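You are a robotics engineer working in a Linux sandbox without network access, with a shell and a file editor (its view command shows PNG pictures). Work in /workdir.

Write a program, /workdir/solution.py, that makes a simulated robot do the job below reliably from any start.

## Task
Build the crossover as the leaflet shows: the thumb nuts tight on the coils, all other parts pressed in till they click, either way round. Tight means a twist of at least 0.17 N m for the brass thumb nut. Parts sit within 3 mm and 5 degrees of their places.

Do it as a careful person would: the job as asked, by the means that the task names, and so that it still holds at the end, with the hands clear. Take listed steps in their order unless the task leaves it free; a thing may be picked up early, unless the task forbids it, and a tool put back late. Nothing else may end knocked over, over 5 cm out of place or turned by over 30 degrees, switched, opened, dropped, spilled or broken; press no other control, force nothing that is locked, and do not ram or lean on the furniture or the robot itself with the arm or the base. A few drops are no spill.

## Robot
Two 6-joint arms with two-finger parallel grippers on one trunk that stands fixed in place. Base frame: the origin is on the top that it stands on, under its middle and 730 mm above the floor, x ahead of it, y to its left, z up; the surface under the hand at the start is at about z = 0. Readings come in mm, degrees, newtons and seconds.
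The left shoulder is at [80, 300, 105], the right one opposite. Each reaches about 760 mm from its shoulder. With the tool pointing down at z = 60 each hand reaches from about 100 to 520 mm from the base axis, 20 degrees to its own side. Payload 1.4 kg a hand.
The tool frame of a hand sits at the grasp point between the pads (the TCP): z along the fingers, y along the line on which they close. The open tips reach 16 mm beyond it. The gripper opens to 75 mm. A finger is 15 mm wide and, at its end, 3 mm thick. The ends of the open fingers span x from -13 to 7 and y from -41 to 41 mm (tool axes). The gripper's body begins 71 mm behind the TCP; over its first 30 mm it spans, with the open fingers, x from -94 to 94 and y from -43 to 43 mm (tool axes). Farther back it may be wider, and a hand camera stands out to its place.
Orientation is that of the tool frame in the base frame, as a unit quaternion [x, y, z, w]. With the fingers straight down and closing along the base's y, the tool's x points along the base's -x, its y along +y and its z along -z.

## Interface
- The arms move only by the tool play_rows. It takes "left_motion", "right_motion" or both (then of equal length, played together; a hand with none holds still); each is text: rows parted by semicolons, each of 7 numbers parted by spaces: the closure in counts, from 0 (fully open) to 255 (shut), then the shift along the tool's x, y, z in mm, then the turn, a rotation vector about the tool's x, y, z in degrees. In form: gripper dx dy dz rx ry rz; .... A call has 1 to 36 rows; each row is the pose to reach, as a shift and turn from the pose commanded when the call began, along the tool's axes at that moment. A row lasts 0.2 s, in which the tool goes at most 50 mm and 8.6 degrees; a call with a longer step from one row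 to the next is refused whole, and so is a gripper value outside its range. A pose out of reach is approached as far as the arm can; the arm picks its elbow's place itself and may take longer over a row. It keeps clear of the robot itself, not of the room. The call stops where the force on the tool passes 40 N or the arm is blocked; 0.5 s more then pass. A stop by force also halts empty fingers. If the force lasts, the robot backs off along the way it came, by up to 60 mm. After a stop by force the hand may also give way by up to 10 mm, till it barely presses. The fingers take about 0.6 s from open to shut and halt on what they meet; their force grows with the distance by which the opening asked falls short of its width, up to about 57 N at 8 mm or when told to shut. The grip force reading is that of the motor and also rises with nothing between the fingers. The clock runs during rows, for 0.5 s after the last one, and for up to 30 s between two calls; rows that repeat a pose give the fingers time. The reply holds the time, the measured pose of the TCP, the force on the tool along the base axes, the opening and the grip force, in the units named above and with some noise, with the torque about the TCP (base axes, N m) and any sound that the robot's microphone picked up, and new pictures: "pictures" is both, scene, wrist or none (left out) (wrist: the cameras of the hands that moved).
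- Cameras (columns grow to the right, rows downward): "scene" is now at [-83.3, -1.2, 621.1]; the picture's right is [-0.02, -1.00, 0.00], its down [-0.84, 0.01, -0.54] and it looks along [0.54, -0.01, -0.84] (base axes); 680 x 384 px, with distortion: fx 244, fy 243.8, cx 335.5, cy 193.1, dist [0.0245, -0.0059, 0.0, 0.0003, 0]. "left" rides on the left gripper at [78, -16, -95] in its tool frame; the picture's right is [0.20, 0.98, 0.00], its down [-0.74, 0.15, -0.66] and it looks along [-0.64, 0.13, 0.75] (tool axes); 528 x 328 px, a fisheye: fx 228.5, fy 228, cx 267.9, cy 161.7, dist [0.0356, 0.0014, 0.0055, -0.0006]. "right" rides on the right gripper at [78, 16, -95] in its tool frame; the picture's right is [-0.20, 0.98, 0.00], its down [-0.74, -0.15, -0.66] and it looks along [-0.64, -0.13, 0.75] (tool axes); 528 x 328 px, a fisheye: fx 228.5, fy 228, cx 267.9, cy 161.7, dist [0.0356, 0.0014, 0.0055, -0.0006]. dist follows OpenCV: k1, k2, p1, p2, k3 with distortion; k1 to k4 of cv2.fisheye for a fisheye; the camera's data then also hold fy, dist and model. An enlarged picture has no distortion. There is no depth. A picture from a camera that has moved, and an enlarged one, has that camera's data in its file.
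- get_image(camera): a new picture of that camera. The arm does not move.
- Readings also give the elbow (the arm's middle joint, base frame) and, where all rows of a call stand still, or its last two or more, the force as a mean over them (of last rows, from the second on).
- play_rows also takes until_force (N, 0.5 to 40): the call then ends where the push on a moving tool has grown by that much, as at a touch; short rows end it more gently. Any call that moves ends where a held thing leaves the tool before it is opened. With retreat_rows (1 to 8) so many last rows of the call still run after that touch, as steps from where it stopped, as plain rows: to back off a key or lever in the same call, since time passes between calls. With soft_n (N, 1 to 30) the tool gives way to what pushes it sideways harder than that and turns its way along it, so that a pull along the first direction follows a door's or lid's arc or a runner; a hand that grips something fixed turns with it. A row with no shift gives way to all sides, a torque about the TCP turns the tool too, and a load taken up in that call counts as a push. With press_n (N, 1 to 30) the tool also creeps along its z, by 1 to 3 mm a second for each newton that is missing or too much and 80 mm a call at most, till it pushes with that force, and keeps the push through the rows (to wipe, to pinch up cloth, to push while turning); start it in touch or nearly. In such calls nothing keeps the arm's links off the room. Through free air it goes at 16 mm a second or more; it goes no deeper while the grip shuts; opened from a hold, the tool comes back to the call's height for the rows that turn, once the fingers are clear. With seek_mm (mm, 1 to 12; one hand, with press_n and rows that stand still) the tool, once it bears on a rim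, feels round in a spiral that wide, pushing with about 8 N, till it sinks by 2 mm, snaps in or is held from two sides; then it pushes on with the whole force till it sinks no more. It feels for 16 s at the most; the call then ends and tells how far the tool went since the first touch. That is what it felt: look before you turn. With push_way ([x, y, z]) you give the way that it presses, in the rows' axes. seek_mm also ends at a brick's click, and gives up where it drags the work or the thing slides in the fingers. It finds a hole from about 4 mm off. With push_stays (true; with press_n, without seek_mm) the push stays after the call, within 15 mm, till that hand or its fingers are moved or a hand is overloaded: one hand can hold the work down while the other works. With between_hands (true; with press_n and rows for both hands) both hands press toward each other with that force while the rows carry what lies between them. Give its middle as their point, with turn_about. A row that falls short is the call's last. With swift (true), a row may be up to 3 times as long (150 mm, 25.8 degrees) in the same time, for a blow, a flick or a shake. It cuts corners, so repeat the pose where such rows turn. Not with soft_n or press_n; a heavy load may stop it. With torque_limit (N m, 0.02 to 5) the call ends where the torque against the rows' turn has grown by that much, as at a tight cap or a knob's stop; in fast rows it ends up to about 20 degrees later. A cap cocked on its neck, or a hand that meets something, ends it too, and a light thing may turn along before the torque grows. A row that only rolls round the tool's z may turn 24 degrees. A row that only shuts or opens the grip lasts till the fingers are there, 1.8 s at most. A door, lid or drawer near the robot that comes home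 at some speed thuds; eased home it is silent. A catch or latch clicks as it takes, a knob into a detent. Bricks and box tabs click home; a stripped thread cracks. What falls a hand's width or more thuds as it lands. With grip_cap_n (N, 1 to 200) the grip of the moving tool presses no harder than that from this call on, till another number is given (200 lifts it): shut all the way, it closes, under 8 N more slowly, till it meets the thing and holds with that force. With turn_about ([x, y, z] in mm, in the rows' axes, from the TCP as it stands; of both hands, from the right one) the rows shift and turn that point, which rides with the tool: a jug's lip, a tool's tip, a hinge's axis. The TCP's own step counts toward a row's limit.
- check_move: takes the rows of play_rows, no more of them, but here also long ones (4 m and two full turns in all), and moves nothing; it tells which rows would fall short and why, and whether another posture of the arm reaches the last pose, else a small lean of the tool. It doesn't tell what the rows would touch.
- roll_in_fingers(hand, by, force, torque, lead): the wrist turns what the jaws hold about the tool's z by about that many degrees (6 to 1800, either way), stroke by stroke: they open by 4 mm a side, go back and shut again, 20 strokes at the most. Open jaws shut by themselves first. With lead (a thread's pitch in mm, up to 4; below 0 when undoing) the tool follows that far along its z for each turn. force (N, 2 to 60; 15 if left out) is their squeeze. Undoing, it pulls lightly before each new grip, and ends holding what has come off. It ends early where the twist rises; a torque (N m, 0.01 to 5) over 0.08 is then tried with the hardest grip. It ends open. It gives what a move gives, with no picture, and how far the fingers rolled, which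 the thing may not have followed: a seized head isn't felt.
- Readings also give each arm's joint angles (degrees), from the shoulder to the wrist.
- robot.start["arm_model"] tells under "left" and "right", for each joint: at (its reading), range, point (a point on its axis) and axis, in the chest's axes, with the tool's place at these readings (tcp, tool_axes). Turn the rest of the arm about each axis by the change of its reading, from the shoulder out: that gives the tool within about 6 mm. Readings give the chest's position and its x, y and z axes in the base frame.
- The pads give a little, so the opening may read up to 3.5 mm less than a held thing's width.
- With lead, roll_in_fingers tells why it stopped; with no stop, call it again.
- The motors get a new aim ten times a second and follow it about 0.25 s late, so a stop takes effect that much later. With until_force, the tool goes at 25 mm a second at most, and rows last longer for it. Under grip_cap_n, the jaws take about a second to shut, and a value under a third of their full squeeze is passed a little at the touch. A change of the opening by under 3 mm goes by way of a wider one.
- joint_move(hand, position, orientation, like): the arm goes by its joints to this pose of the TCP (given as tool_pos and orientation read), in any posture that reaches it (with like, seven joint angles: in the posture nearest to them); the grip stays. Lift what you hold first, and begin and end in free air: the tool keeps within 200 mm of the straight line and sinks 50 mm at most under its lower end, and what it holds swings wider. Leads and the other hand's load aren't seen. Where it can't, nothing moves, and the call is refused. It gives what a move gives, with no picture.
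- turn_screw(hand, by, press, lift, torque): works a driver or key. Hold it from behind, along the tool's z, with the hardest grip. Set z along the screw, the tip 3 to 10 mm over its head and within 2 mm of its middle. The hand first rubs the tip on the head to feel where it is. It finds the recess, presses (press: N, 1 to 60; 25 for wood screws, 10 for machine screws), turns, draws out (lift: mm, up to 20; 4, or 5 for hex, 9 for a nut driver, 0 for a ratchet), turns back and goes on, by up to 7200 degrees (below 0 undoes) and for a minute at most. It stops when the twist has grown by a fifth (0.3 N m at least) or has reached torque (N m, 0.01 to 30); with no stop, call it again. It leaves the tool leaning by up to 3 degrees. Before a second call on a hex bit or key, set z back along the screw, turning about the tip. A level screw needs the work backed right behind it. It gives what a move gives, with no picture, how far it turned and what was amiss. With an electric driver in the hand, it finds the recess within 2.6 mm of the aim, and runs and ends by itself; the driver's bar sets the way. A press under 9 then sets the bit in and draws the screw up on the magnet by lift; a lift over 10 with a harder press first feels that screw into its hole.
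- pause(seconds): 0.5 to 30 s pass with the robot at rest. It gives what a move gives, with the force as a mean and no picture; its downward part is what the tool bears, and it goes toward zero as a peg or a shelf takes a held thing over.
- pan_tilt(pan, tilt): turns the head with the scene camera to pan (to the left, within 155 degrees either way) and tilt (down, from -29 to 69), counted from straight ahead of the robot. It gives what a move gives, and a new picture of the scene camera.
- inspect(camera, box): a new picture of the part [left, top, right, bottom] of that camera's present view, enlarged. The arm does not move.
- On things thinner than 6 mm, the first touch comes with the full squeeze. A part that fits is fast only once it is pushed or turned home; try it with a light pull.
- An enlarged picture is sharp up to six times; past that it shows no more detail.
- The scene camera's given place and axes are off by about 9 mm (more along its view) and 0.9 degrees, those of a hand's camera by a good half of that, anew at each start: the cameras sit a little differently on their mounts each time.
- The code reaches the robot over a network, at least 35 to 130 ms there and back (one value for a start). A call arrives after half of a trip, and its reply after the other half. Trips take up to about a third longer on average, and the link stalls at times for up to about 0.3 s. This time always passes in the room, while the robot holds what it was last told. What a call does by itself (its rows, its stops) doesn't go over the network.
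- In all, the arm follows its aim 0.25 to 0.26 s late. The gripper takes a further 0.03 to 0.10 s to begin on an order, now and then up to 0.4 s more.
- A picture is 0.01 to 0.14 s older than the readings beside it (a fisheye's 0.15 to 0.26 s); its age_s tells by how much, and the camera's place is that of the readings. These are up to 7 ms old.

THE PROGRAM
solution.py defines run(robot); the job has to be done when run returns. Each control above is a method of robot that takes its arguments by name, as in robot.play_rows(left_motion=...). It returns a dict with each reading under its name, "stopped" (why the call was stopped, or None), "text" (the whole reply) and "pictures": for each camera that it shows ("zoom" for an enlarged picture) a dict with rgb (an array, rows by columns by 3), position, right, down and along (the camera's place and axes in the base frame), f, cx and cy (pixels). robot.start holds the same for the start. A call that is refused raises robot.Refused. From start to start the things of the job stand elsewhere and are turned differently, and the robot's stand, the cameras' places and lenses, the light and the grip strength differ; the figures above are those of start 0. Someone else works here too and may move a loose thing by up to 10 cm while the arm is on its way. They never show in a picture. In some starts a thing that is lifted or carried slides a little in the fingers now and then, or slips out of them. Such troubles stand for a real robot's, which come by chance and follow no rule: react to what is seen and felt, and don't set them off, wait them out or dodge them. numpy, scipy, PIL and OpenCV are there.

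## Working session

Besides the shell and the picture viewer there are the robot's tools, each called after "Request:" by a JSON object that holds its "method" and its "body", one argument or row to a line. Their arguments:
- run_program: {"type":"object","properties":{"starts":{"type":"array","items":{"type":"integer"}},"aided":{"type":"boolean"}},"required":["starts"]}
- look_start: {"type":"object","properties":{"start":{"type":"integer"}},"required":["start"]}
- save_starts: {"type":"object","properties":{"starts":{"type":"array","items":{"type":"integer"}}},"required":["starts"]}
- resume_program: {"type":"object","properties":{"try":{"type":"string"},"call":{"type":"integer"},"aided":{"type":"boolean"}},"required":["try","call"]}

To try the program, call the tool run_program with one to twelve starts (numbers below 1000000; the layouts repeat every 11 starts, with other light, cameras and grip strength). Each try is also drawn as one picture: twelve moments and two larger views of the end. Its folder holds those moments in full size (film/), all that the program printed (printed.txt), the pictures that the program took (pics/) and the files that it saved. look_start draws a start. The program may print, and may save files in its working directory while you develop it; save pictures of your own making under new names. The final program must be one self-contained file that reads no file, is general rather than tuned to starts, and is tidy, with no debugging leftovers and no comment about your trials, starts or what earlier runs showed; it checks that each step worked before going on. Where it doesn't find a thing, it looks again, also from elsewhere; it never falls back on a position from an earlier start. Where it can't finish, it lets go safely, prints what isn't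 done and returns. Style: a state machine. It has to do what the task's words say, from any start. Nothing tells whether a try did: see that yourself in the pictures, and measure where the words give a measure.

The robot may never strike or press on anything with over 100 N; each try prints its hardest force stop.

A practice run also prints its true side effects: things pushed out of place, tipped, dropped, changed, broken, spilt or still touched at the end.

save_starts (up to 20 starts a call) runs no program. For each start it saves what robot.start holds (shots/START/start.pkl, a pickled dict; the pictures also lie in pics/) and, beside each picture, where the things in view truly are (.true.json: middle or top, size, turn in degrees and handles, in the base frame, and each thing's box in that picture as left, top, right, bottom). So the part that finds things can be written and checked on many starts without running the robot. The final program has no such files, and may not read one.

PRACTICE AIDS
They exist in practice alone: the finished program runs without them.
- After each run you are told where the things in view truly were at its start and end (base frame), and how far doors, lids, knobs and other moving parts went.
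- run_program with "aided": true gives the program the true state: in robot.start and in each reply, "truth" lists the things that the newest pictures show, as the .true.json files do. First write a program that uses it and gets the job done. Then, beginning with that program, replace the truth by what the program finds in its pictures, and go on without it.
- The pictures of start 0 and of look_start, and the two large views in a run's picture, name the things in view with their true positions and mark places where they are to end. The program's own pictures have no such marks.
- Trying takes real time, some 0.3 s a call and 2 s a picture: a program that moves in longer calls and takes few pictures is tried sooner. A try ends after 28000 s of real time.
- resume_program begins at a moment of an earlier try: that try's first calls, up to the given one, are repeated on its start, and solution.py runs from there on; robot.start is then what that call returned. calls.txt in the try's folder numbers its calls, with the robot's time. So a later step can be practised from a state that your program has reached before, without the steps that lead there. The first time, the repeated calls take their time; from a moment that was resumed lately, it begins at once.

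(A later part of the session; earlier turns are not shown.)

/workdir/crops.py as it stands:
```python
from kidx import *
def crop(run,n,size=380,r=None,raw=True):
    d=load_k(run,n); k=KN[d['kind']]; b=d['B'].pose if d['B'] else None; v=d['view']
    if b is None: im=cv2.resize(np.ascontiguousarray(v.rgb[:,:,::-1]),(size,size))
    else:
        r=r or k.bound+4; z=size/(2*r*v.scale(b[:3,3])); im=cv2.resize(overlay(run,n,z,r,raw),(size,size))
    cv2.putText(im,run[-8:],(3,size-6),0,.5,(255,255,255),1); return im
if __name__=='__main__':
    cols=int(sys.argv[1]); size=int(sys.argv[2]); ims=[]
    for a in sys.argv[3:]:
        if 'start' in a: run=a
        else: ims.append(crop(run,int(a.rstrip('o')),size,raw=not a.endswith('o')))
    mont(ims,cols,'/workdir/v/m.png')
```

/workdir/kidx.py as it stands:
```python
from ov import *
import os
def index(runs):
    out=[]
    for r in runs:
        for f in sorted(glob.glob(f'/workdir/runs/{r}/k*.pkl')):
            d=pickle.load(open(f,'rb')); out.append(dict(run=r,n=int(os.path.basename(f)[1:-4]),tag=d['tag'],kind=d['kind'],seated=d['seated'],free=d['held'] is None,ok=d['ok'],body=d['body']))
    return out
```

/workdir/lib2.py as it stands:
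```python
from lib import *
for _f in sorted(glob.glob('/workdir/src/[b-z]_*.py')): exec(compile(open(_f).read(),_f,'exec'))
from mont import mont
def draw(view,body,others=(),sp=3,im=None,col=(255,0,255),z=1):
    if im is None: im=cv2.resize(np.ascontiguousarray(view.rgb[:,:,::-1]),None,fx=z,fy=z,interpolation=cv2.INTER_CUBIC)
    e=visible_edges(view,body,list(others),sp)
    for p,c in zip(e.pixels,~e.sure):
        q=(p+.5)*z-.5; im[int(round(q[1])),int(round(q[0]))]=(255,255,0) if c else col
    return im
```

```bash
cd /workdir; cat src/g_arm.py src/f_room.py src/i_head.py
```

```text
# ----------------------------------------------------------------------------
# The arms. Their readings are off by degrees, so each is calibrated against the
# board, and from then on is told where to go in the board's frame.
# ----------------------------------------------------------------------------

class Trouble(Exception):
    """A step did not work."""


class Calibration:
    """Where the tool truly is for given joint readings.

    The rows of its values are the joints' offsets, their flex under gravity,
    their play under gravity and under friction, and errors of the base and the tool.
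    """

    USUAL = np.array([[0] * 6, [0, 0.6, 0.2, 0.4, 0.3, 0], [0, 0, 0, 0.1, 0.2, 0], [0] * 6,
                      [0, 0, 0, 0, -0.5, 0], [-0.85, 0, 0.2, 0, -1.15, 0]])
    SPREADS = np.array([[2.5] * 6, [1.5] * 6, [0.3] * 6, [0.15] * 6,
                        [15, 15, 8, 0.3, 0.3, 1.5], [1, 1, 1, 0.4, 0.4, 0.4]])
    MASS_CENTRE = (-30, 0, -90)

    def __init__(self, kinematics, mount):
        self.kinematics, self.mount = kinematics, mount
        self.base, self.residual = np.eye(4), np.eye(4)
        self.values, self.usual_bend = self.USUAL, np.zeros(6)
        self.samples = []

    def _bend(self, joints, play, values):
        load = -self.kinematics.levers(joints, self.MASS_CENTRE)[..., 2] / 300
        return values[0] + values[1] * load + values[2] * np.tanh(30 * load) + values[3] * play

    def _model(self, joints, play, values):
        bent = self.kinematics.tool(joints + self._bend(joints, play, values))
        return self.base @ motion(values[4]) @ bent @ motion(values[5])

    def tool(self, joints, play=0.0):
        return self.residual @ self._model(joints, play, self.values)

    def joints(self, tools, play=0.0, rounds=3):
        """The readings at which the tool truly has these poses."""
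        base = self.residual @ self.base @ motion(self.values[4])
        bent = self.kinematics.solve(inverse(base) @ tools @ inverse(motion(self.values[5])))
        joints = bent - self.usual_bend
        for _ in range(rounds):
            joints = bent - self._bend(joints, play, self.values)
        return joints

    def add(self, joints, play, camera):
        """Fit the values anew with one more pose of the camera."""
        self.samples.append((joints, play, camera))
        joints, play, cameras = (np.array(column) for column in zip(*self.samples))
        seen = self.mount @ inverse(cameras)

        def misfit(flat):
            values = flat.reshape(6, 6)
            errors = step_of(seen @ self._model(joints, play, values)) / np.repeat((0.6, 0.2), 3)
            return np.r_[errors.ravel(), ((values - self.USUAL) / self.SPREADS).ravel()]

        fit = least_squares(misfit, self.values.ravel(), x_scale=self.SPREADS.ravel(), loss="soft_l1",
                            f_scale=2.5, max_nfev=10)
        self.values = fit.x.reshape(6, 6)
        self.usual_bend = self._bend(joints, play, self.values).mean(0)
        log('  calib', np.abs(fit.fun[:-36].reshape(-1, 6)).max(0) * np.repeat((0.6, 0.2), 3))  #DEV


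class Arm:
    """One arm with its gripper and its camera."""

    PARK = np.array([0, -50, 110, 50, 90, 0.0])
    STIFFNESS = np.array([80, 80, 80, 9, 10, 8.0])  # N m to the radian
    FRICTION = np.array([0.15, 0.15, 0.28, 0.23, 0.15, 0.15])  # degrees by which a joint trails its command
    PLAY = 0.13

    def __init__(self, robot, hand):
        start = robot.start
        self.robot, self.hand = robot, hand
        self.kinematics = Kinematics(start["arm_model"][hand],
                                     pose(np.array(start["chest axes"]).T, start["chest position"]))
        self.lens = start["pictures"][hand]
        self.command = self._measured(start)
        self.drawn_mount = inverse(self.command) @ camera_pose(self.lens)
        self.calibration = Calibration(self.kinematics, self.drawn_mount)
        self.joints = self.aim = self.kinematics.solve(self.command)
        self.play, self.sag = np.zeros((2, 6))
        self.closure, self.parked, self.clicked = 0.0, False, False
        self._note(start)

    def _measured(self, reply):
        return pose(Rotation.from_quat(reply[f"{self.hand}_orientation"]).as_matrix(), reply[f"{self.hand}_tool_pos"])

    def _play_at(self, joints):
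        return np.clip(self.play + (joints - self.joints) / self.PLAY, -1, 1)

    def _note(self, reply):
        joints = self.kinematics.solve(self._measured(reply))
        self.play, self.joints = self._play_at(joints), joints
        self.opening = reply[f"{self.hand}_gripper_width"]
        self.moment = np.array(reply[f"{self.hand}_moment"])
        self.stopped = reply.get("stopped")
        self.clicked |= "snap" in str(reply.get("heard"))

    @property
    def tool(self):
        return self.calibration.tool(self.joints, self.play)

    @property
    def goal(self):
        """The pose that it was last sent to."""
        return self.calibration.tool(self.aim, self.play)

    @property
    def camera(self):
        return self.tool @ self.calibration.mount

    def find_mount(self, views):
        """Place the camera on the hand by the fingers, which alone stay sharp in the mean of its pictures."""
        views = [view for view in views if view.f == views[0].f and (view.middle == views[0].middle).all()]
        grey = np.mean([view.rgb for view in views], axis=0).max(-1)
        tool = pose(DOWN, (0, 0, 100))
        view = View(dict(rgb=np.dstack([grey] * 3), f=views[0].f, cx=views[0].middle[0], cy=views[0].middle[1]),
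                    tool @ self.drawn_mount)
        fingers, others = finger_solids(self.opening), [Body(PALM, tool), Body([box("mat", (1e4, 1e4), -1, 0)], np.eye(4))]
        guess = search_pose(view, [tool], fingers, others, 36, 2, 5)
        fit = fit_pose(view, Body(fingers, guess), others, information(6, 0.3), (2, 1.3, 0.8), 4, tool)
        log('  fingers', round(fit.support, 2), step_of(inverse(view.pose) @ fit.pose))  #DEV
        if fit.support > 0.6:
            self.calibration.mount = inverse(fit.pose) @ view.pose
        return fit.support > 0.6

    def points(self, opening):
        return hand_points(round(min(opening, FULL_OPENING)), tuple(self.calibration.mount[:3, 3].round()))

    def margin(self, tools):
        return self.kinematics.margin(self.calibration.joints(tools, rounds=0))

    def rows(self, path, reach=40.0, swing=8.0):
        """Joint angles along a path, so spaced that no row goes or turns too far."""
        rows = []
        for start, end in zip(path, path[1:]):
            shares = np.linspace(0, 1, 17)
            tools = self.kinematics.tool(start + shares[:, None] * (end - start))
            steps = step_of(inverse(tools[:-1]) @ tools[1:])
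            length = np.r_[0, np.cumsum(np.maximum(norm(steps[:, :3]) / reach, norm(steps[:, 3:]) / swing))]
            marks = np.linspace(0, length[-1], max(1, int(np.ceil(length[-1]))) + 1)[1:]
            rows += [start + share * (end - start) for share in np.interp(marks, length, shares)]
        return rows

    def send(self, rows, closures=None, **options):
        """Play rows of commanded joint angles."""
        tools = self.kinematics.tool(np.clip(rows, self.kinematics.low + 0.2, self.kinematics.high - 0.2))
        closures = np.broadcast_to(self.closure if closures is None else closures, len(rows))
        self.parked = False
        for batch in np.array_split(np.arange(len(rows)), -(-len(rows) // 36)):
            table = np.c_[closures[batch], step_of(inverse(self.command) @ tools[batch])]
            text = ";".join(" ".join(f"{number:.3f}" for number in row) for row in table)
            reply = self.robot.play_rows(**{f"{self.hand}_motion": text}, **options)
            self._note(reply)
            self.closure, self.command = closures[batch[-1]], tools[batch[-1]]
            track(self, reply)  #DEV
            if self.stopped or any("out of reach" in key for key in reply):
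                self.command, self.aim = self._measured(reply), self.joints
                self.stopped = self.stopped or "out of reach"
                return

    def follow(self, path, push=0.0, free=True):
        """Go through these joint readings, then push down with so many newtons.

        In free air, a share of what is left of the way is taken as sag and made up for from then on.
        """
        path = np.array(path)
        if np.isnan(path).any():
            raise Trouble("a pose is out of reach")
        path = np.clip(path, self.kinematics.low + 1, self.kinematics.high - 1)
        way = path[-1] - self.joints
        lead = self.sag + np.clip(0.8 * way, -self.FRICTION, self.FRICTION)
        load = np.degrees(-self.kinematics.levers(path[-1], (0, 0, TIP))[:, 2] / 1000 / self.STIFFNESS)
        forces = np.linspace(0, push, int(np.ceil(push / 3)) + 1)[1:, None]
        rows = self.rows([self.kinematics.solve(self.command), *(path + lead), *(path[-1] + lead + forces * load)])
        self.aim = path[-1]
        self.send(rows + rows[-1:])
        if self.stopped:
            raise Trouble(f"the {self.hand} arm was stopped: {self.stopped}")
        if free and not push:
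            gain = np.interp(np.abs(way).max(), (3, 15), (0.4, 0.7))
            self.sag = np.clip(self.sag + gain * np.clip(self.aim - self.joints, -2, 2), -3, 3)

    def glide(self, tool, speed=100.0, **options):
        """Go straight to a pose, at so many mm a second."""
        start = self.goal
        count = int(norm(tool[:3, 3] - start[:3, 3]) / (0.2 * speed)) + 1
        tools = np.array([blend(start, tool, (step + 1) / count) for step in range(count)])
        play = self._play_at(self.calibration.joints(tool, self.play))
        self.follow(self.calibration.joints(tools, play), **options)

    def settle(self, tool, within, speed=100.0):
        """Go to a pose in free air and correct till the readings agree."""
        for _ in range(3):
            self.glide(tool, speed)
            if norm((self.tool - tool)[:3, 3]) < within:
                break

    def twist(self, path, limit=None):
        """Turn along a path of joint readings: swiftly, or slowly till the twist reaches a limit."""
        rows = path + self.sag
        if limit:
            self.send([*rows, rows[-1]], torque_limit=limit)
        else:
            self.send([*rows[1:-1:2], rows[-1], rows[-1]], swift=True)
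        if not self.stopped:
            self.aim = path[-1]

    def unwind(self):
        """Take the command back to where the hand is, so that it does not spring when it lets go."""
        self.follow([self.joints], free=False)

    def travel(self, joints, room, points):
        """Go by the joints, drawing the arm up and in as far as it takes to stay clear."""
        best = None
        for share in (0, 0.08, 0.16, 0.3, 0.5):
            ends = np.array([self.joints, joints])
            drawn = ends + share * (self.PARK - ends) * (0, 1, 1, 0, 0, 0)
            path = np.array([ends[0], *drawn, ends[1]] if share else ends)
            room_left = room.clearance(self.calibration.tool(np.array([ends[0], *self.rows(path, 10, 4)])), points)[1]
            spare = room_left.min() - min(20, room_left[0] - 2, room_left[-1] - 2)
            if best is None or spare > best[0] + 2:
                best = spare, path
            if spare >= 0:
                break
        log('  travel', self.hand, 'share', share, 'spare', round(best[0], 1))  #DEV
        self.follow(best[1][1:])

    def park(self, room=None):
        """Rest high up, out of the way of the other arm and of the scene camera."""
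        if self.parked:
            return
        self.calibration.residual = np.eye(4)
        if room:
            self.travel(self.PARK, room, self.points(self.opening))
        else:
            self.follow([self.PARK])
        self.command = self.kinematics.tool(self.PARK + self.sag)
        self._note(self.robot.joint_move(
            hand=self.hand, position=self.command[:3, 3].tolist(),
            orientation=Rotation.from_matrix(self.command[:3, :3]).as_quat().tolist()))
        self.parked = True

    @staticmethod
    def closure_for(opening):
        return float(np.clip(255 * (1 - opening / FULL_OPENING), 0, 255))

    def grip(self, opening):
        """Open or shut the fingers where they are."""
        self.send([self.kinematics.solve(self.command)], self.closure_for(opening))

    def look(self, point, radius):
        """An enlarged picture of what lies within a radius of a point."""
        local = apply(inverse(self.camera), point)
        centre = np.array([self.lens["cx"], self.lens["cy"]])
        middle = centre + self.lens["f"] * np.radians(angle_between(local, Z)) * unit(local[:2])
        size = np.array(self.lens["rgb"].shape[1::-1])
        half = np.clip(self.lens["f"] * np.arctan(radius / norm(local)), 44, size.min() / 2)
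        middle = np.clip(middle, half, size - half)
        reply = self.robot.inspect(camera=self.hand, box=[int(edge) for edge in (*(middle - half), *(middle + half))])
        return View(reply["pictures"]["zoom"], self.camera)


# ----------------------------------------------------------------------------
# The hand's shape, and the room that there is for it.
# ----------------------------------------------------------------------------

TIP, FULL_OPENING = 16.0, 75.0
FINGER_SECTIONS = np.array([  # z, back x, front x, thickness
    (TIP, -1.4, 2.2, 0.3), (15, -4.7, 7, 2.8), (0, -19.9, 7, 5), (-11, -28.6, 7, 6.4), (-60, -67.5, 7, 23)])
PALM = [box("finger", (77, 200), -80, -57, (-31.5, 0))]


def finger_solids(opening):
    """Both fingers in the tool's frame, from the tips backwards."""
    def corners(section, side):
        z, back, front, thickness = section
        inner = opening / 2 + 0.036 * (TIP - z)
        return [(x, side * y, z) for x, depth in ((back, min(thickness, 2)), (front, thickness))
                for y in (inner, inner + depth)]

    return [Hull("finger", corners(a, side) + corners(b, side))
            for a, b in zip(FINGER_SECTIONS, FINGER_SECTIONS[1:]) for side in (-1, 1)]


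def lattice(low, high, spacing):
    """Points that fill a box, its corners included."""
    ticks = [np.linspace(a, b, int(np.ceil((b - a) / spacing)) + 1) for a, b in zip(low, high)]
    return np.stack(np.meshgrid(*ticks), -1).reshape(-1, len(low))


@functools.cache
def hand_points(opening, camera):
    """Points on the hand and along its camera's line of sight, in the tool's frame."""
    camera, fingers = np.array(camera), []
    for z in (TIP, 14.5, 10, 5, -1, -7, -13, -21, -31, -44, -58):
        back, front, thickness = (np.interp(-z, -FINGER_SECTIONS[:, 0], FINGER_SECTIONS[:, i]) for i in (1, 2, 3))
        outer = opening / 2 + 0.036 * (TIP - z) + thickness
        fingers.append(lattice((back, opening / 2, z), (front, outer, z), 6.5 - 0.16 * z))
    fingers = np.vstack(fingers)
    return np.vstack([fingers, fingers * (1, -1, 1),
                      lattice((-94, -43, -71), (5, 43, -71), 15), lattice((-94, -43, -101), (5, 43, -101), 45),
                      lattice((-80, -35, -220), (-10, 35, -140), 80),
                      lattice(camera + (-12, -16, -26), camera + (22, 16, 8), 17),
                      np.linspace(camera, camera / 5, 10)])


def furniture_solids():
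    """What stands round the table: a workbench, a case, the robot's mast and the arms' bases."""
    return [box("wood", (600, 300), TABLE_TOP, 92, (-212, 522)), box("black", (400, 300), TABLE_TOP, 150, (335, -563)),
            Drum("black", 55, TABLE_TOP, 600, (-362, -55)),
            *(Drum("black", 60, TABLE_TOP, 170, (-297, y)) for y in (235, -365)),
            *(box("black", (90, 200), TABLE_TOP, 0, (-297, y)) for y in (235, -365))]


class Room:
    """A height map of all that the hands must keep clear of."""

    CELL = 2.0
    LOW, HIGH = np.array([-480, -660]), np.array([420, 620])

    def __init__(self, fixed):
        self.fixed = np.full(((self.HIGH - self.LOW) / self.CELL).astype(int), TABLE_TOP, np.float32)
        for body in [*fixed, Body(furniture_solids(), np.eye(4))]:
            self._paint(self.fixed, body)
        self.furnish([])

    def _paint(self, heights, body):
        for solid in body.solids:
            cells = np.clip((apply(body.pose, solid.points)[:, :2] - self.LOW) // self.CELL, 0, np.array(heights.shape) - 1)
            cells = lattice(cells.min(0), cells.max(0), 1).round().astype(int)
            points = np.c_[self.LOW + self.CELL * (cells + 0.5), np.zeros(len(cells))]
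            eye = points.mean(0) + 5e4 * Z
            rays = unit(points - eye)
            depth = cast([Body([solid], body.pose)], eye, rays)[0]
            heights[tuple(cells.T)] = np.maximum(heights[tuple(cells.T)], eye[2] + depth * rays[:, 2])

    def furnish(self, parts):
        """Put these parts on the map in place of the earlier ones."""
        heights = self.fixed.copy()
        for part in parts:
            self._paint(heights, part)
        self.maps = [cv2.dilate(heights, cv2.getStructuringElement(cv2.MORPH_ELLIPSE, (size, size))) for size in (3, 9)]

    def clearance(self, poses, points):
        """Least height of a body's points over the map at each pose, with a narrow and a wide berth sideways."""
        to_cells = np.diag([1 / self.CELL, 1 / self.CELL, 1, 1]) @ shift(*-self.LOW)
        points = np.c_[points, np.ones(len(points))].T.astype(np.float32)
        x, y, z = (to_cells @ poses)[:, :3].swapaxes(0, 1).astype(np.float32) @ points
        cells = x.astype(np.int32) * self.fixed.shape[1] + y.astype(np.int32)
        return np.array([(z - heights.take(cells, mode="clip")).min(-1) for heights in self.maps])


# ----------------------------------------------------------------------------
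# The scene camera, which finds the board and gives the overview of the table.
# ----------------------------------------------------------------------------

class Head:
    GAZES = [(0, 48), (14, 52), (-14, 52)]

    def __init__(self, robot):
        self.robot = robot
        self.base = None  # the robot's base in the board's frame

    def overview(self, gaze):
        """A sharp picture of the whole table, with the camera placed by the board and the mat."""
        pan, tilt = self.GAZES[gaze % len(self.GAZES)]
        picture = self.robot.pan_tilt(pan=pan, tilt=tilt)["pictures"]["scene"]
        base = self._green_patch(View(picture, camera_pose(picture))) if self.base is None else self.base
        self.wide = View(picture, base @ camera_pose(picture))
        corners = self.wide.project(lattice((-245, -435, TABLE_TOP), (255, 395, 22), 1000))
        low, high = corners.min(0), corners.max(0)
        size = ((high - low)[1] / 2 + 4) * self.wide.size / self.wide.size[1]
        tiles = [self._enlarged((low + high) / 2 + (size - 4) * (column, row), size)
                 for row in (-0.5, 0.5) for column in (-1, 0, 1)]
        view = View(mosaic(tiles), self.wide.pose)
        table = [Body(TABLE, np.eye(4))]
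        guess = search_pose(view, [spin(z=angle) for angle in (-3, 0, 3)], BOARD, [Body(MAT, np.eye(4))], 66, 3, 14)
        fit = fit_pose(view, Body(BOARD + MAT, guess), table, information(20, 1.5), (3, 3, 2, 1), 9)
        log('  overview', round(fit.support, 2), step_of(fit.pose))  #DEV
        if fit.support < 0.55:
            raise Trouble("the board does not show in the scene picture")
        view.pose = inverse(fit.pose) @ view.pose
        if self.base is None:
            ray = View(picture, camera_pose(picture)).rays(self.wide.project(fit.pose[:3, 3]))
            middle = picture["position"] + ray * (-TABLE_TOP - picture["position"][2]) / ray[2]
            self.base = inverse(shift(*middle) @ spin(z=turn_vector(inverse(base) @ fit.pose)[2]))
        self.wide.pose = view.pose
        return view

    def _enlarged(self, middle, size):
        middle = np.clip(middle, size / 2, self.wide.size - size / 2)
        box = [int(edge) for edge in (*(middle - size / 2), *(middle + size / 2))]
        return self.robot.inspect(camera="scene", box=box)["pictures"]["zoom"]

    @staticmethod
    def _green_patch(view):
        """The base's pose as judged from the largest patch of the board's green."""
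        colours = view.colours.reshape(-1, 3)
        green = colour_costs(colours).argmin(1)
        green = np.isin(green, [MATERIALS.index(name) for name in ("board", "trace", "green")]).reshape(view.size[::-1])
        rays = view.rays(pixel_grid((0, 0), view.size, 1))
        patches, count = ndimage.label(ndimage.binary_closing(green & (rays[..., 2] < -0.4)))
        if not count:
            raise Trouble("the board does not show in the scene picture")
        rays = rays[patches == np.bincount(patches[patches > 0]).argmax()]
        points = view.eye + rays * (-TABLE_TOP - view.eye[2]) / rays[:, 2:]
        middle, sides, angle = cv2.minAreaRect(points[:, :2].astype(np.float32))
        return inverse(shift(*middle, -TABLE_TOP) @ spin(z=wrap(angle + 90 * (sides[0] > sides[1]), 180)))

    def leaflet(self):
        """The leaflet, which stands behind the mat."""
        picture = self._enlarged(self.wide.project((283, -25, 107)), self.wide.f * self.wide.size / self.wide.size[0])
        view, ground = View(picture, self.wide.pose), [Body(GROUND, np.eye(4))]
        guesses = [shift(205, y, TABLE_TOP) @ spin(z=angle) for y in (-45, 45) for angle in (-4, 0, 4)]
        guess = search_pose(view, guesses, LEAFLET, ground, 50, 2)
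        guess = view.slide(guess, 0, TABLE_TOP)
        fit = fit_pose(view, Body(LEAFLET, guess), ground, information((30, 30, 0.1), (0.05, 0.05, 5)), (3, 3, 2, 1))
        log('  leaflet', round(fit.support, 2), step_of(fit.pose))  #DEV
        return Body(LEAFLET, fit.pose)
```

```bash
cd /workdir; sed -n '/\[choose\]/,$p' runs/025_start7/log.txt | grep -n "" | sed -n '/tilt 180/,$p' | grep -v -e travel -e register -e overview -e "stroke " -e snug -e "size cue"| sed -e 's/  */ /g' | cut -c1-200 | head -120
```

```text
423: seen 0.58 0.74 [ 0.15 3.32 -1.97] tilt 180.0
424: plan thumb nut [ 208. 260. -12. -155. 92. 0.] left 25 40.0 [201. 256. -2. 8. -29. 28.] cost 25.5 False [-126. 100. 3. 105. -0. -0.]
425:[grasp] t=836 real=1406 call=448
426: near ['0.41/10', '0.44/10', '0.63/8'] moved [0.17 0.02 1.02] turned [ 0.41 19.33 -0.43] #106
427: held [-1.6 -1.14 -0. ] [0.01 0.01 0. ]
428:[set_down] t=848 real=1419 call=456
430: near ['0.74/30', '0.74/30', '0.75/31'] moved [-1.44 0.18 2.1 ] turned [-0.01 0.76 -0.04] #107
431: held [ 0.1 -0.07 0.41] [-0.04 0. 0. ]
432:[choose] t=860 real=1441 call=464
433: plan thumb nut [-126. 100. 1. 90. -0. -0.] right 25 40.0 [-126. 89. 10. 29. -29. 86.] cost 13.0 True [ 40. -60. 32. 0. 0. 0.]
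434:[look] t=860 real=1445 call=464
438: seen 0.79 0.99 [-1.89 3.15 0.19] tilt 90.1
439: plan thumb nut [-128. 103. 1. 90. 1. 1.] right 25 40.0 [-128. 89. 14. 30. -29. 88.] cost 13.4 True [ 40. -60. 32. 0. 0. 0.]
440:[grasp] t=873 real=1464 call=468
441: near ['0.84/31', '0.84/31', '0.85/36'] moved [-0.01 0.33 -0.54] turned [0.79 0.65 0.85] #109
442: held [-0.19 1.08 -0. ] [-0.02 -0. -0.02]
443:[carry] t=884 real=1477 call=473
444: facing 2.6897110226782672
446:[align] t=888 real=1484 call=474
448: near ['0.54/-0', '0.54/-0', '0.74/20'] moved [ 1.21 0.21 -1.56] turned [-0.29 24.29 -0.33] TURNED #111
449: held [-0.14 -0.78 9.79] [-12.51 -20.83 0.01]
450: offset [ 2.18 -1.34] height 33.1
451:[carry] t=888 real=1487 call=475
452: facing 0.8255561164646059
454:[align] t=890 real=1493 call=476
456: near ['0.53/1', '0.52/1', '0.58/9'] moved [-3.45 0.13 3.26] turned [-0.61 -0.36 -0.31] #113
457: held [-1.15 -0.24 1.31] [ 0.03 0.02 -0. ]
458: offset [-2.91 0.21] height 27.6
460: near ['0.67/16', '0.68/17', '0.62/13'] moved [-5.7 -1.88 9.73] turned [-0.74 7.66 -0.4 ] #115
461: held [0.92 0.06 0.5 ] [0.03 0.01 0. ]
462: offset [1.92 0.72] height 24.7
464: near ['0.68/18', '0.69/19', '0.60/12'] moved [-5.67 -1.33 8.75] turned [-1.34 4.2 -0.5 ] #117
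465: held [ 0.21 -0.02 0.17] [0.03 0.01 0. ]
466: offset [ 6.67 -1.67] height 22.9
467:[insert] t=902 real=1533 call=488
468: entered 10.0 aim [0. 0.] offset [ 5.97 -2.09] False
470: near ['0.71/21', '0.70/20', '0.56/8'] moved [-6.04 -1.25 8.99] turned [-1.17 -2.38 -0.49] #119
471: held [ 0. -0. -0.05] [0.03 0.01 0. ]
472: depth -9.4 -11.7 offset [ 6.88 -2.35]
473: MISS [ 7.38 -0.68]
474:[insert] t=904 real=1540 call=490
475: entered 1.8 aim [0. 0.] offset [ 1.42 -2.14] False
477: near ['0.68/14', '0.68/13', '0.58/13'] moved [-1.31 0.01 1.44] turned [ 0.07 -9.72 0.18] #121
478: held [-0.36 -0.02 -0.29] [ 0.03 0.01 -0. ]
479: depth 17.3 -1.0 offset [ 1.06 -2.66]
480: MISS [ 1.05 -2.53]
481:[insert] t=909 real=1555 call=494
482: entered -5.5 aim [0. 0.] offset [-3.99 -2.48] False
484: near ['0.74/18', '0.74/18', '0.71/23'] moved [-0.73 -0.27 1.23] turned [ -0.52 -23.51 -0.44] #123
485: held [0.13 0.03 0.1 ] [ 0. 0. -0.]
486: depth 1.9 5.7 offset [-5.87 -1.07]
487:[lower] t=914 real=1570 call=498
488:[release] t=914 real=1570 call=498
490: near ['0.09/-48', '0.12/-47', '0.08/-41'] moved [-2.47 6.68 -0.61] turned [ 4.39 5.43 -12.28] #125
491:TROUBLE the thumb nut does not show where it should
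492:[recover] t=916 real=1576 call=500
493:[survey] t=918 real=1578 call=501
496: found 9 of 10 [('yellow capacitor', [120.0, -131.0, 11.0]), ('blue capacitor', [36.0, -329.0, 9.0]), ('red capacitor', [194.0, -336.0, -5.0]), ('terminal block', [-194.0, 54.0, -12.0]), ('termina
497:[calibrate] t=925 real=1604 call=510
498:[choose] t=925 real=1604 call=510
499:[search] t=925 real=1604 call=510
500:[survey] t=925 real=1604 call=510
502: found 9 of 10 [('yellow capacitor', [120.0, -131.0, 11.0]), ('blue capacitor', [36.0, -329.0, 9.0]), ('red capacitor', [193.0, -335.0, -5.0]), ('terminal block', [-193.0, 54.0, -12.0]), ('termina
503:[calibrate] t=938 real=1634 call=517
504:[choose] t=938 real=1634 call=517
505:[search] t=938 real=1634 call=517
506:[survey] t=938 real=1634 call=517
508: found 8 of 10 [('yellow capacitor', [120.0, -130.0, 11.0]), ('blue capacitor', [36.0, -328.0, 9.0]), ('red capacitor', [193.0, -334.0, -5.0]), ('terminal block', [-193.0, 54.0, -12.0]), ('termina
509:[calibrate] t=952 real=1665 call=524
510:[choose] t=952 real=1665 call=524
511:[search] t=952 real=1665 call=524
519:[choose] t=991 real=1720 call=536
520: plan thumb nut [ 8. -48. 14. 62. -79. -79.] left 25 40.0 [ -3. -45. 23. -4. -37. -13.] cost 12.6 True [ 40. -60. 32. 0. 0. 0.]
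521:[look] t=991 real=1724 call=536
524: seen 0.65 0.5 [ 0.48 -0.48 -0.31] tilt 94.9
525: plan thumb nut [ 9. -48. 14. 66. -82. -76.] left 25 40.0 [ -4. -45. 27. -4. -35. -12.] cost 13.7 False [-127. -130. -1. 5. 7. 105.]
526:[grasp] t=1001 real=1742 call=539
527: near ['0.64/8', '0.64/8', '0.50/2'] moved [ 0.33 -0.26 1.09] turned [-0.72 27.71 -0.3 ] #137
528: held [-2.96 0.06 0. ] [ 0.01 0.02 -0.02]
529:[set_down] t=1015 real=1759 call=545
531: near ['0.67/15', '0.67/15', '0.60/5'] moved [-2.75 0.6 3.73] turned [-0.35 24.8 -0.02] #138
532: held [-0.01 -0.17 0.33] [ 0.03 -0.03 -0. ]
533: ! {'left hand out of reach, approached as far as the arm can': "row 2 (row 2: the arm would meet the robot's body; short by 3.0 mm and 0.0 degrees)"}
534:TROUBLE the left arm was stopped: out of reach
535:[recover] t=1022 real=1772 call=548
537: ! {'left hand out of reach, approached as far as the arm can': "row 2 (row 2: the arm would meet the robot's body; short by 8.0 mm and 0.0 degrees)"}
538:TROUBLE the left arm was stopped: out of reach
539:[recover] t=1025 real=1777 call=551
540:TROUBLE there is no room to put the thumb nut down
541:[recover] t=1027 real=1779 call=552
542:TROUBLE there is no room to put the thumb nut down
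543:[recover] t=1028 real=1780 call=553
544:TROUBLE there is no room to put the thumb nut down
545:[recover] t=1028 real=1780 call=553
546:TROUBLE there is no room to put the thumb nut down
547:[recover] t=1028 real=1780 call=553
548:TROUBLE there is no room to put the thumb nut down
549:[recover] t=1028 real=1780 call=553
550:TROUBLE there is no room to put the thumb nut down
551:[stop] t=1028 real=1780 call=553
552:TROUBLE there is no room to put the thumb nut down
553:END t=1028 real=1780 call=553
```

```bash
cd /workdir; export OMP_NUM_THREADS=1; python crops.py 4 440 025_start7 105 106o 107o 108o 109 109o 111 111o 113 113o 115 115o 119o 123 123o 125
```

```text
(no output)
```

View /workdir/v/m.png

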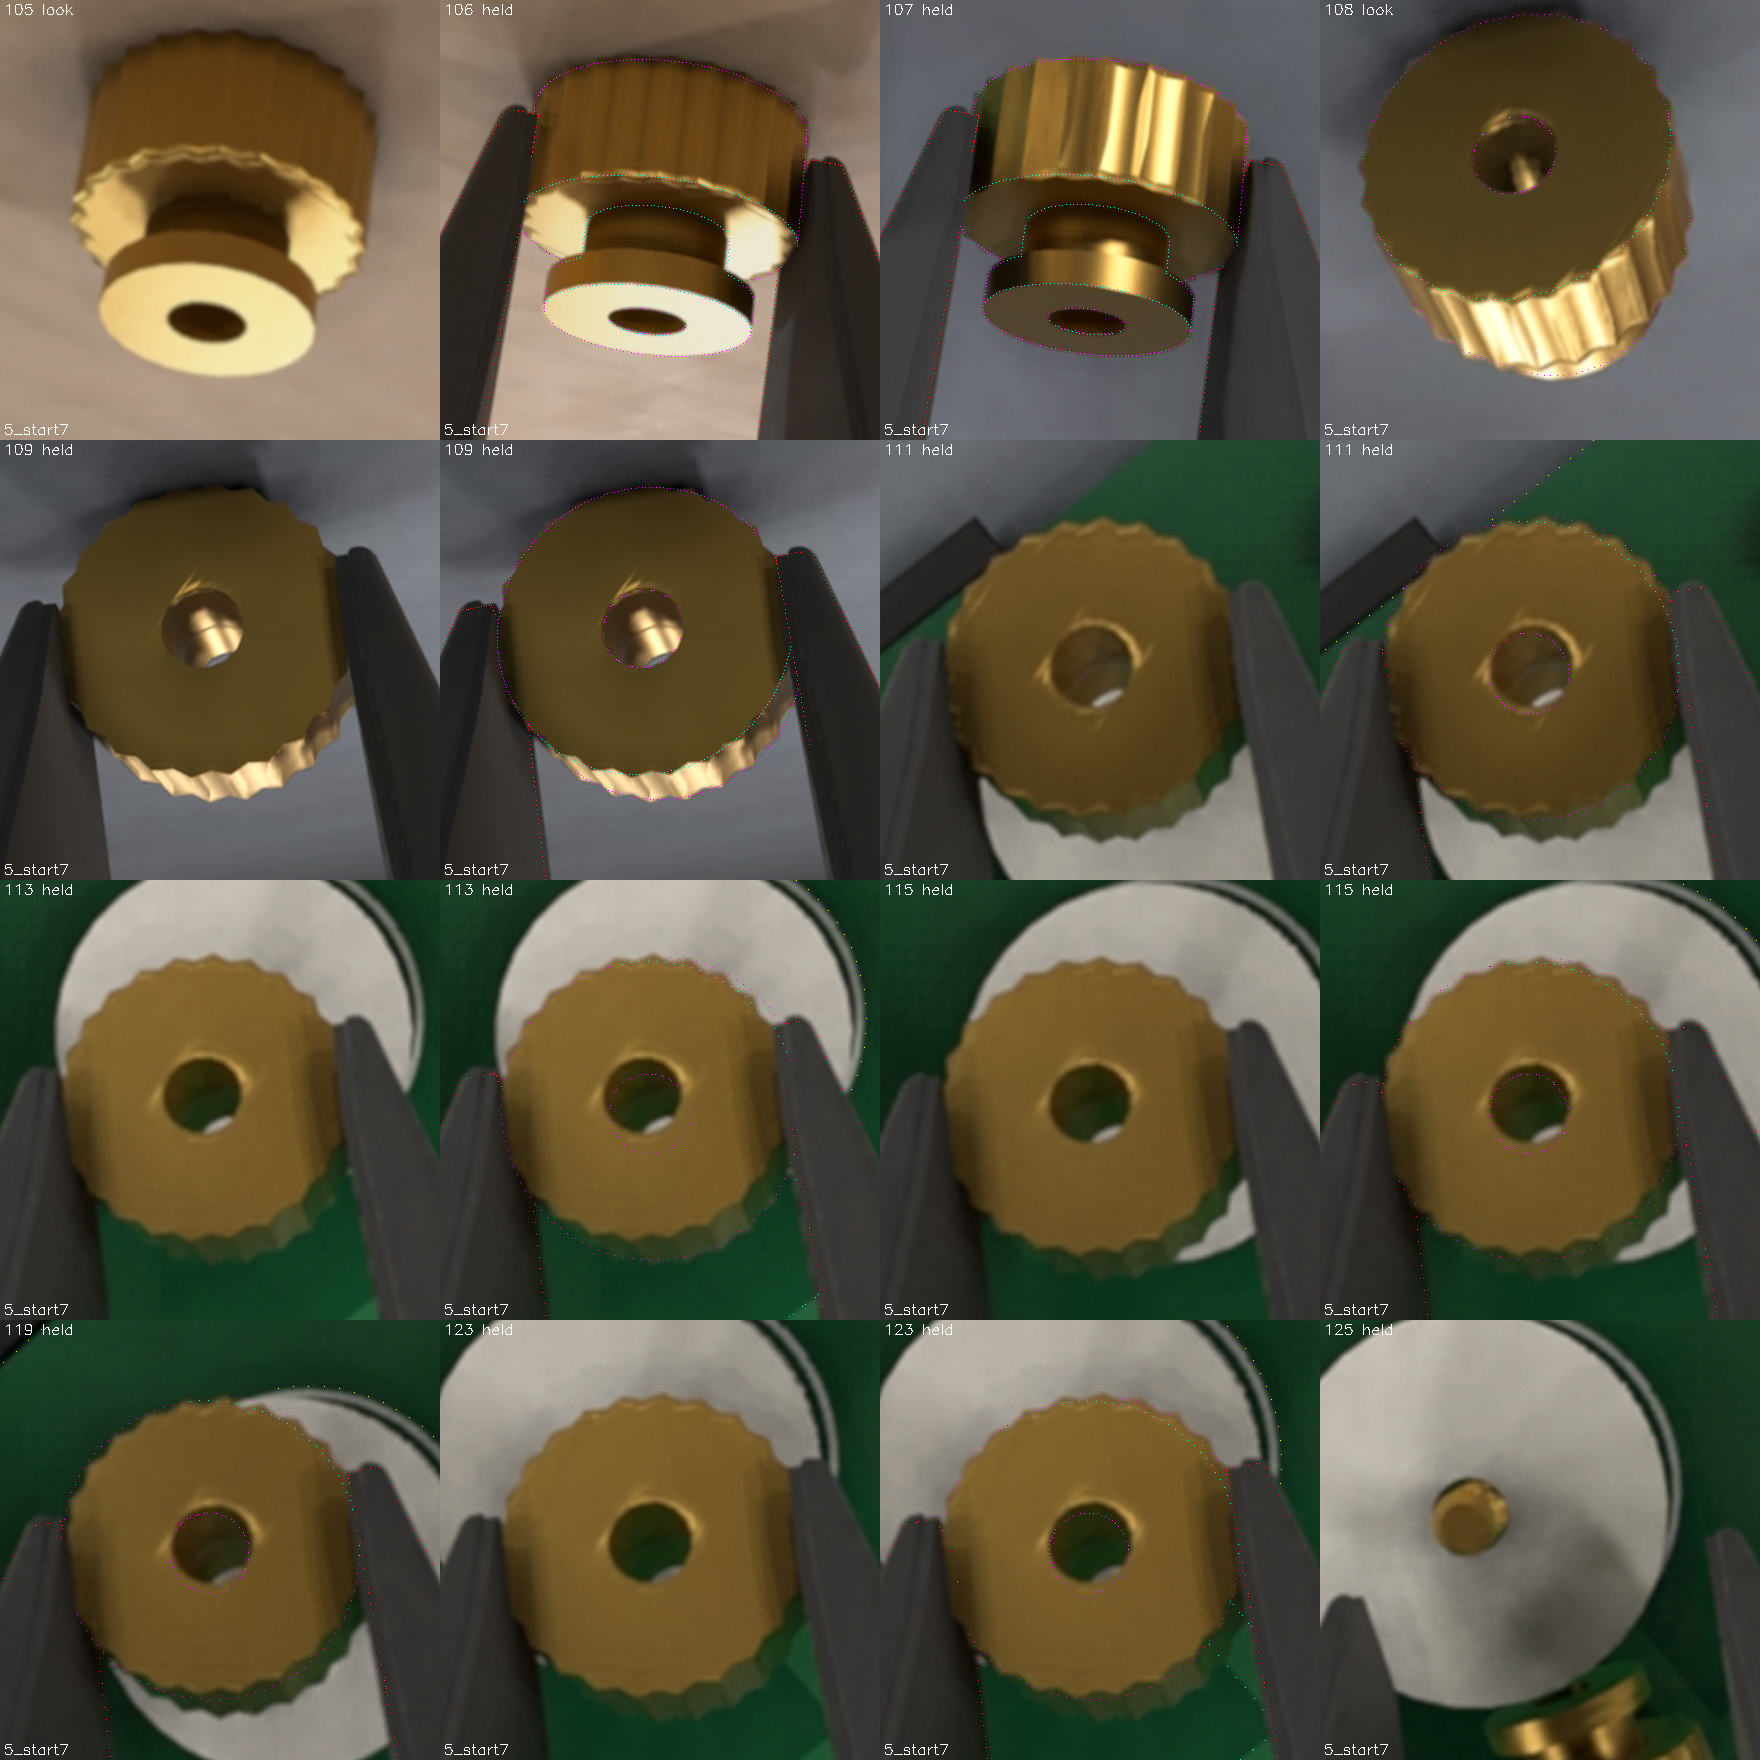

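```bash
cd /workdir; cat src/d_vision.py; cat kidx.py ov.py
```

```text
# ----------------------------------------------------------------------------
# Pictures, and fitting a body's pose to the edges in them.
# ----------------------------------------------------------------------------

def camera_pose(picture):
    axes = np.array([picture["right"], picture["down"], picture["along"]]).T
    return pose(Rotation.from_matrix(axes).as_matrix(), picture["position"])


def mosaic(tiles):
    """One picture made of overlapping enlargements from the same camera."""
    f = np.mean([tile["f"] for tile in tiles])
    corners = np.array([(np.array([(0, 0), tile["rgb"].shape[1::-1]]) - (tile["cx"], tile["cy"])) * f / tile["f"]
                        for tile in tiles])
    low = corners.min((0, 1))
    width, height = (corners.max((0, 1)) - low - 1).astype(int)
    total = np.zeros((height, width, 4), np.float32)
    for tile, corner in zip(tiles, corners[:, 0]):
        inset = [np.minimum(np.arange(size), np.arange(size)[::-1]) for size in tile["rgb"].shape[:2]]
        weight = np.minimum(np.minimum.outer(*inset), 12)[..., None] ** 2
        layer = np.dstack([tile["rgb"] * weight, weight]).astype(np.float32)
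        total += cv2.warpAffine(layer, np.c_[np.eye(2) * f / tile["f"], corner - low], (width, height))
    rgb = (total[..., :3] / np.maximum(total[..., 3:], 1e-6)).astype(np.uint8)
    return dict(tiles[0], rgb=rgb, f=f, cx=-low[0], cy=-low[1])


class View:
    """An undistorted picture with its camera's pose."""

    def __init__(self, picture, camera):
        self.pose = camera
        self.f, self.middle = picture["f"], np.array([picture["cx"], picture["cy"]])
        self.rgb = np.asarray(picture["rgb"])
        self.size = np.array(self.rgb.shape[1::-1])
        self.colours = colour_of(self.rgb)
        self.light = np.zeros(3, np.float32)
        self._blurred = {}

    @property
    def eye(self):
        return self.pose[:3, 3]

    def project(self, points):
        local = apply(inverse(self.pose), points)
        return self.middle + self.f * local[..., :2] / np.maximum(local[..., 2:], 1.0)

    def rays(self, pixels):
        flat = (np.asarray(pixels) - self.middle) / self.f
        return unit(np.concatenate([flat, np.ones_like(flat[..., :1])], -1)) @ self.pose[:3, :3].T

    def scale(self, point):
        """Pixels to the mm at a point."""
        return self.f / norm(point - self.eye)

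    def slide(self, matrix, pixels, level=None):
        """The pose moved by so many pixels, to a given height or at its present one."""
        ray = self.rays(self.project(matrix[:3, 3]) + pixels)
        level = matrix[2, 3] if level is None else level
        return pose(matrix[:3, :3], self.eye + ray * (level - self.eye[2]) / ray[2])

    def inside(self, pixels, border=2):
        return ((pixels >= border) & (pixels <= self.size - 1 - border)).all(-1)

    def sample(self, pixels, blur):
        blur = round(blur * 4) / 4
        if blur not in self._blurred:
            self._blurred[blur] = cv2.GaussianBlur(self.colours, (0, 0), blur)
        return cv2.remap(self._blurred[blur], pixels.astype(np.float32), None, cv2.INTER_LINEAR,
                         borderMode=cv2.BORDER_REPLICATE) - self.light


@dataclass
class Edges:
    """Points on a body's visible edges, with the steps of hue and brightness expected across each."""
    points: np.ndarray
    pixels: np.ndarray
    normals: np.ndarray
    hues: np.ndarray
    lights: np.ndarray

    @property
    def sure(self):
        """Which of them must show in any light."""
        return np.hypot(norm(self.hues), np.clip(0, *self.lights.T)) > 0.2


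def visible_edges(view, body, others, spacing):
    eye = apply(inverse(body.pose), view.eye)
    segments = np.concatenate([solid.outline(eye) for solid in body.solids])
    along = segments[:, 1] - segments[:, 0]
    ends = view.project(apply(body.pose, segments))
    lengths = np.minimum(norm(ends[:, 1] - ends[:, 0]), 2000)
    total = np.cumsum(lengths)
    marks = np.arange(spacing / 2, total[-1], spacing)
    index = np.searchsorted(total, marks)
    points = segments[index, 1] - along[index] * ((total[index] - marks) / lengths[index])[:, None]
    pixels = view.project(apply(body.pose, points))
    seen = view.inside(pixels, 4)
    points, pixels, index = points[seen], pixels[seen], index[seen]
    tangent = unit(view.project(apply(body.pose, points + 0.1 * unit(along[index]))) - pixels)
    normals = np.c_[tangent[:, 1], -tangent[:, 0]]
    rays = view.rays(np.vstack([pixels - 0.25 * normals, pixels + 0.25 * normals]))
    depth, owner, material, facing = (a.reshape(2, len(points), *a.shape[1:])
                                      for a in cast([body, *others], view.eye, rays))
    distance = norm(points - eye)
    slack = 0.3 + distance / view.f
    visible = (((owner == 0) & (np.abs(depth - distance) < 4 * slack)).any(0)
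               & (depth > distance - 4 * slack).all(0) & (material >= 0).all(0))
    crease = ((facing[0] * facing[1]).sum(1) < 0.8) & (material[0] != MATERIALS.index("finger"))
    keep = visible & ((material[0] != material[1]) | crease)
    shade = COLOURS[material[:, keep]]
    shade[..., 0] += 0.45 * (facing[:, keep, 2] - 1)
    steps = shade[1] - shade[0]
    doubt = np.where(np.isin(MATERIALS, METALS)[material[:, keep]].any(0), 0.6, 0.3)
    return Edges(points[keep], pixels[keep], normals[keep], steps[:, 1:],
                 steps[:, :1] + doubt[:, None] * (-1, 1))


def edge_strength(change, edges):
    """How well changes of colour match the expected steps."""
    light, hue = change[..., 0], change[..., 1:]
    expected = np.clip(1.4 * light, edges.lights[:, :1], edges.lights[:, 1:])
    size = np.sqrt((edges.hues ** 2).sum(1)[:, None] + expected ** 2) + 1e-6
    match = np.maximum((hue @ edges.hues[:, :, None])[..., 0] + light * expected, 0) / size
    return match * match * match / (np.einsum("...i,...i", change, change) + 1e-9) / np.maximum(size, 0.6)


def edge_profiles(view, edges, step, count=12):
    """Edge strength at offsets along each edge's normal."""
    offsets = step * np.arange(-count - 1, count + 2)
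    line = view.sample(edges.pixels[:, None] + offsets[:, None] * edges.normals[:, None], 0.3 + 0.5 * step)
    return offsets[1:-1], edge_strength(line[:, 2:] - line[:, :-2], edges)


def best_shift(view, edges, reach, step):
    """The shift of the whole outline in the picture that meets most edges, and how well."""
    grid = step * np.arange(-int(reach / step), int(reach / step) + 1)
    shifts = np.stack(np.meshgrid(grid, grid), -1).reshape(-1, 2)
    moved = edges.pixels[:, None] + shifts
    across = step * edges.normals[:, None]
    blur = 0.3 + 0.5 * step
    change = view.sample(moved + across, blur) - view.sample(moved - across, blur)
    merit = (np.minimum(edge_strength(change, edges), 0.5) - 0.12).sum(0)
    return shifts[merit.argmax()], merit.max()


def information(shift_spread, turn_spread, axes=np.eye(3), about=np.zeros(3)):
    """Weight matrix of a pose known to these spreads along and about the axes, at a point off its origin."""
    local = np.block([[axes.T, axes.T @ np.radians(np.cross(np.eye(3), about)).T], [np.zeros((3, 3)), axes.T]])
    local /= np.r_[np.ones(3) * shift_spread, np.ones(3) * turn_spread][:, None]
    return local.T @ local


@dataclass
class Fit:
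    pose: np.ndarray
    support: float
    weight: np.ndarray
    evidence: float


def fit_pose(view, body, others, prior, steps, spacing=5.0, expected=None):
    """Move the body until its edges lie on those of the picture.

    prior weighs the departure from the expected pose, by default the first one.
    steps are the pixel sizes of the search, from coarse to fine.
    """
    now = body.pose
    expected = now if expected is None else expected
    result = Fit(now, 0.0, np.zeros((6, 6)), 0.0)
    for step in steps:
        edges = visible_edges(view, Body(body.solids, now), others, spacing)
        if len(edges.points) < 12:
            return Fit(now, 0.0, np.zeros((6, 6)), 0.0)
        offsets, strength = edge_profiles(view, edges, step)
        peak = (strength[:, 1:-1] >= strength[:, :-2]) & (strength[:, 1:-1] > strength[:, 2:])
        curve = np.minimum(strength[:, :-2] - 2 * strength[:, 1:-1] + strength[:, 2:], -1e-6)
        places = offsets[1:-1] + step * np.clip((strength[:, :-2] - strength[:, 2:]) / (2 * curve), -0.5, 0.5)
        merit = peak * np.minimum(strength[:, 1:-1], 0.6) ** 2
        for spread in step * np.array([5, 4, 3, 2.2, 1.6, 1.2]):
            points, pivot = apply(now, edges.points), now[:3, 3]
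            pixels = view.project(points)
            gaps = places - ((pixels - edges.pixels) * edges.normals).sum(1)[:, None]
            share = merit * np.exp(-0.5 * (gaps / spread) ** 2)
            share /= share.sum(1, keepdims=True) + 0.006
            trust = share.sum(1)
            local = apply(inverse(view.pose), points)
            gradient = np.c_[edges.normals, -(edges.normals * local[:, :2]).sum(1) / local[:, 2]]
            gradient = (gradient * view.f / local[:, 2:]) @ view.pose[:3, :3].T
            jacobian = np.c_[gradient, np.radians(np.cross(points - pivot, gradient))]
            scale = min(1.0, 60 / len(points)) / (0.5 * spread) ** 2
            weight = scale * (jacobian.T * trust) @ jacobian
            pull = scale * jacobian.T @ (share * gaps).sum(1) + prior @ difference(expected, now, pivot)
            now = nudge(now, np.linalg.solve(weight + prior, pull), pivot)
        sure = edges.sure
        result = Fit(now, trust[sure].sum() / max(sure.sum(), 10), weight,
                     (trust - 0.5) @ np.where(sure, 1, 0.6) * spacing)
    return result


def search_pose(view, guesses, solids, others, reach, step, spacing=9.0):
    """Of some guessed poses, each shifted by up to so many pixels, the one that meets most edges."""
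    best, found = -np.inf, guesses[0]
    for guess in guesses:
        edges = visible_edges(view, Body(solids, guess), others, spacing)
        if len(edges.points) >= 12:
            pixels, merit = best_shift(view, edges, reach, step)
            if merit > best:
                anchor = apply(guess, edges.points.mean(0))
                moved = view.eye + view.rays(view.project(anchor) + pixels) * norm(anchor - view.eye)
                best, found = merit, shift(*(moved - anchor)) @ guess
    return found
from ov import *
import os
def index(runs):
    out=[]
    for r in runs:
        for f in sorted(glob.glob(f'/workdir/runs/{r}/k*.pkl')):
            d=pickle.load(open(f,'rb')); out.append(dict(run=r,n=int(os.path.basename(f)[1:-4]),tag=d['tag'],kind=d['kind'],seated=d['seated'],free=d['held'] is None,ok=d['ok'],body=d['body']))
    return out
from lib2 import *
import sys, pickle
KN={k.name:k for k in KINDS}
def load_k(run,n):
    d=pickle.load(open(f'/workdir/runs/{run}/k{n:03d}.pkl','rb')); im=cv2.imread(f'/workdir/runs/{run}/k{n:03d}_raw.png')
    v=View(dict(rgb=im[:,:,::-1],f=d['f'],cx=d['middle'][0],cy=d['middle'][1]),d['pose']); d['view']=v
    act=[a for a in d['arms'] if not a[3]]; a=act[-1] if act else d['arms'][0]; d['arm']=a
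    d['tool']=v.pose@inverse(a[1]); d['fing']=Body(finger_solids(a[2]),d['tool'])
    d['P']=[Body(KN[n].solids,p) for n,p in d['parts']]
    d['fixed']=[Body(BOARD,np.eye(4)),Body(GROUND,np.eye(4))]
    d['B']=Body(KN[d['kind']].solids,d['body']) if d['tag'] in('held','look') and d['body'] is not None else None
    if d['tag']=='board' and d['held'] is not None: d['B']=Body(KN[d['kind']].solids,d['tool']@d['held'])
    return d
def overlay(run,n,z=1,crop=None,raw=False):
    d=load_k(run,n); v=d['view']; B=[d['B']] if d['B'] else []
    if raw: im=cv2.resize(np.ascontiguousarray(v.rgb[:,:,::-1]),None,fx=z,fy=z,interpolation=cv2.INTER_CUBIC)
    else:
        im=draw(v,d['fixed'][0],[d['fixed'][1],d['fing'],*B,*d['P']],5,z=z,col=(0,255,255))
        im=draw(v,d['fing'],[*d['fixed'],*B,*d['P']],4,im=im,z=z,col=(0,0,255))
        if B: im=draw(v,B[0],[*d['fixed'],d['fing'],*d['P']],3,im=im,z=z)
    if crop and B:
        c=v.project(B[0].pose[:3,3])*z; r=crop*v.scale(B[0].pose[:3,3])*z
        im=cv2.getRectSubPix(im,(int(2*r),int(2*r)),(float(round(c[0]))+.5*(1-int(2*r)%2),float(round(c[1]))+.5*(1-int(2*r)%2)))
    cv2.putText(im,f"{n} {d['tag']}",(3,14),0,.5,(255,255,255),1)
    return im
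if __name__=='__main__':
    run=sys.argv[1]; cols=int(sys.argv[2]); z=float(sys.argv[3]); crop=float(sys.argv[4])
    ims=[overlay(run,int(n.rstrip('r')),z,crop,n.endswith('r')) for n in sys.argv[5:]]
    print([i.shape for i in ims]); mont(ims,cols,'/workdir/v/m.png')
```

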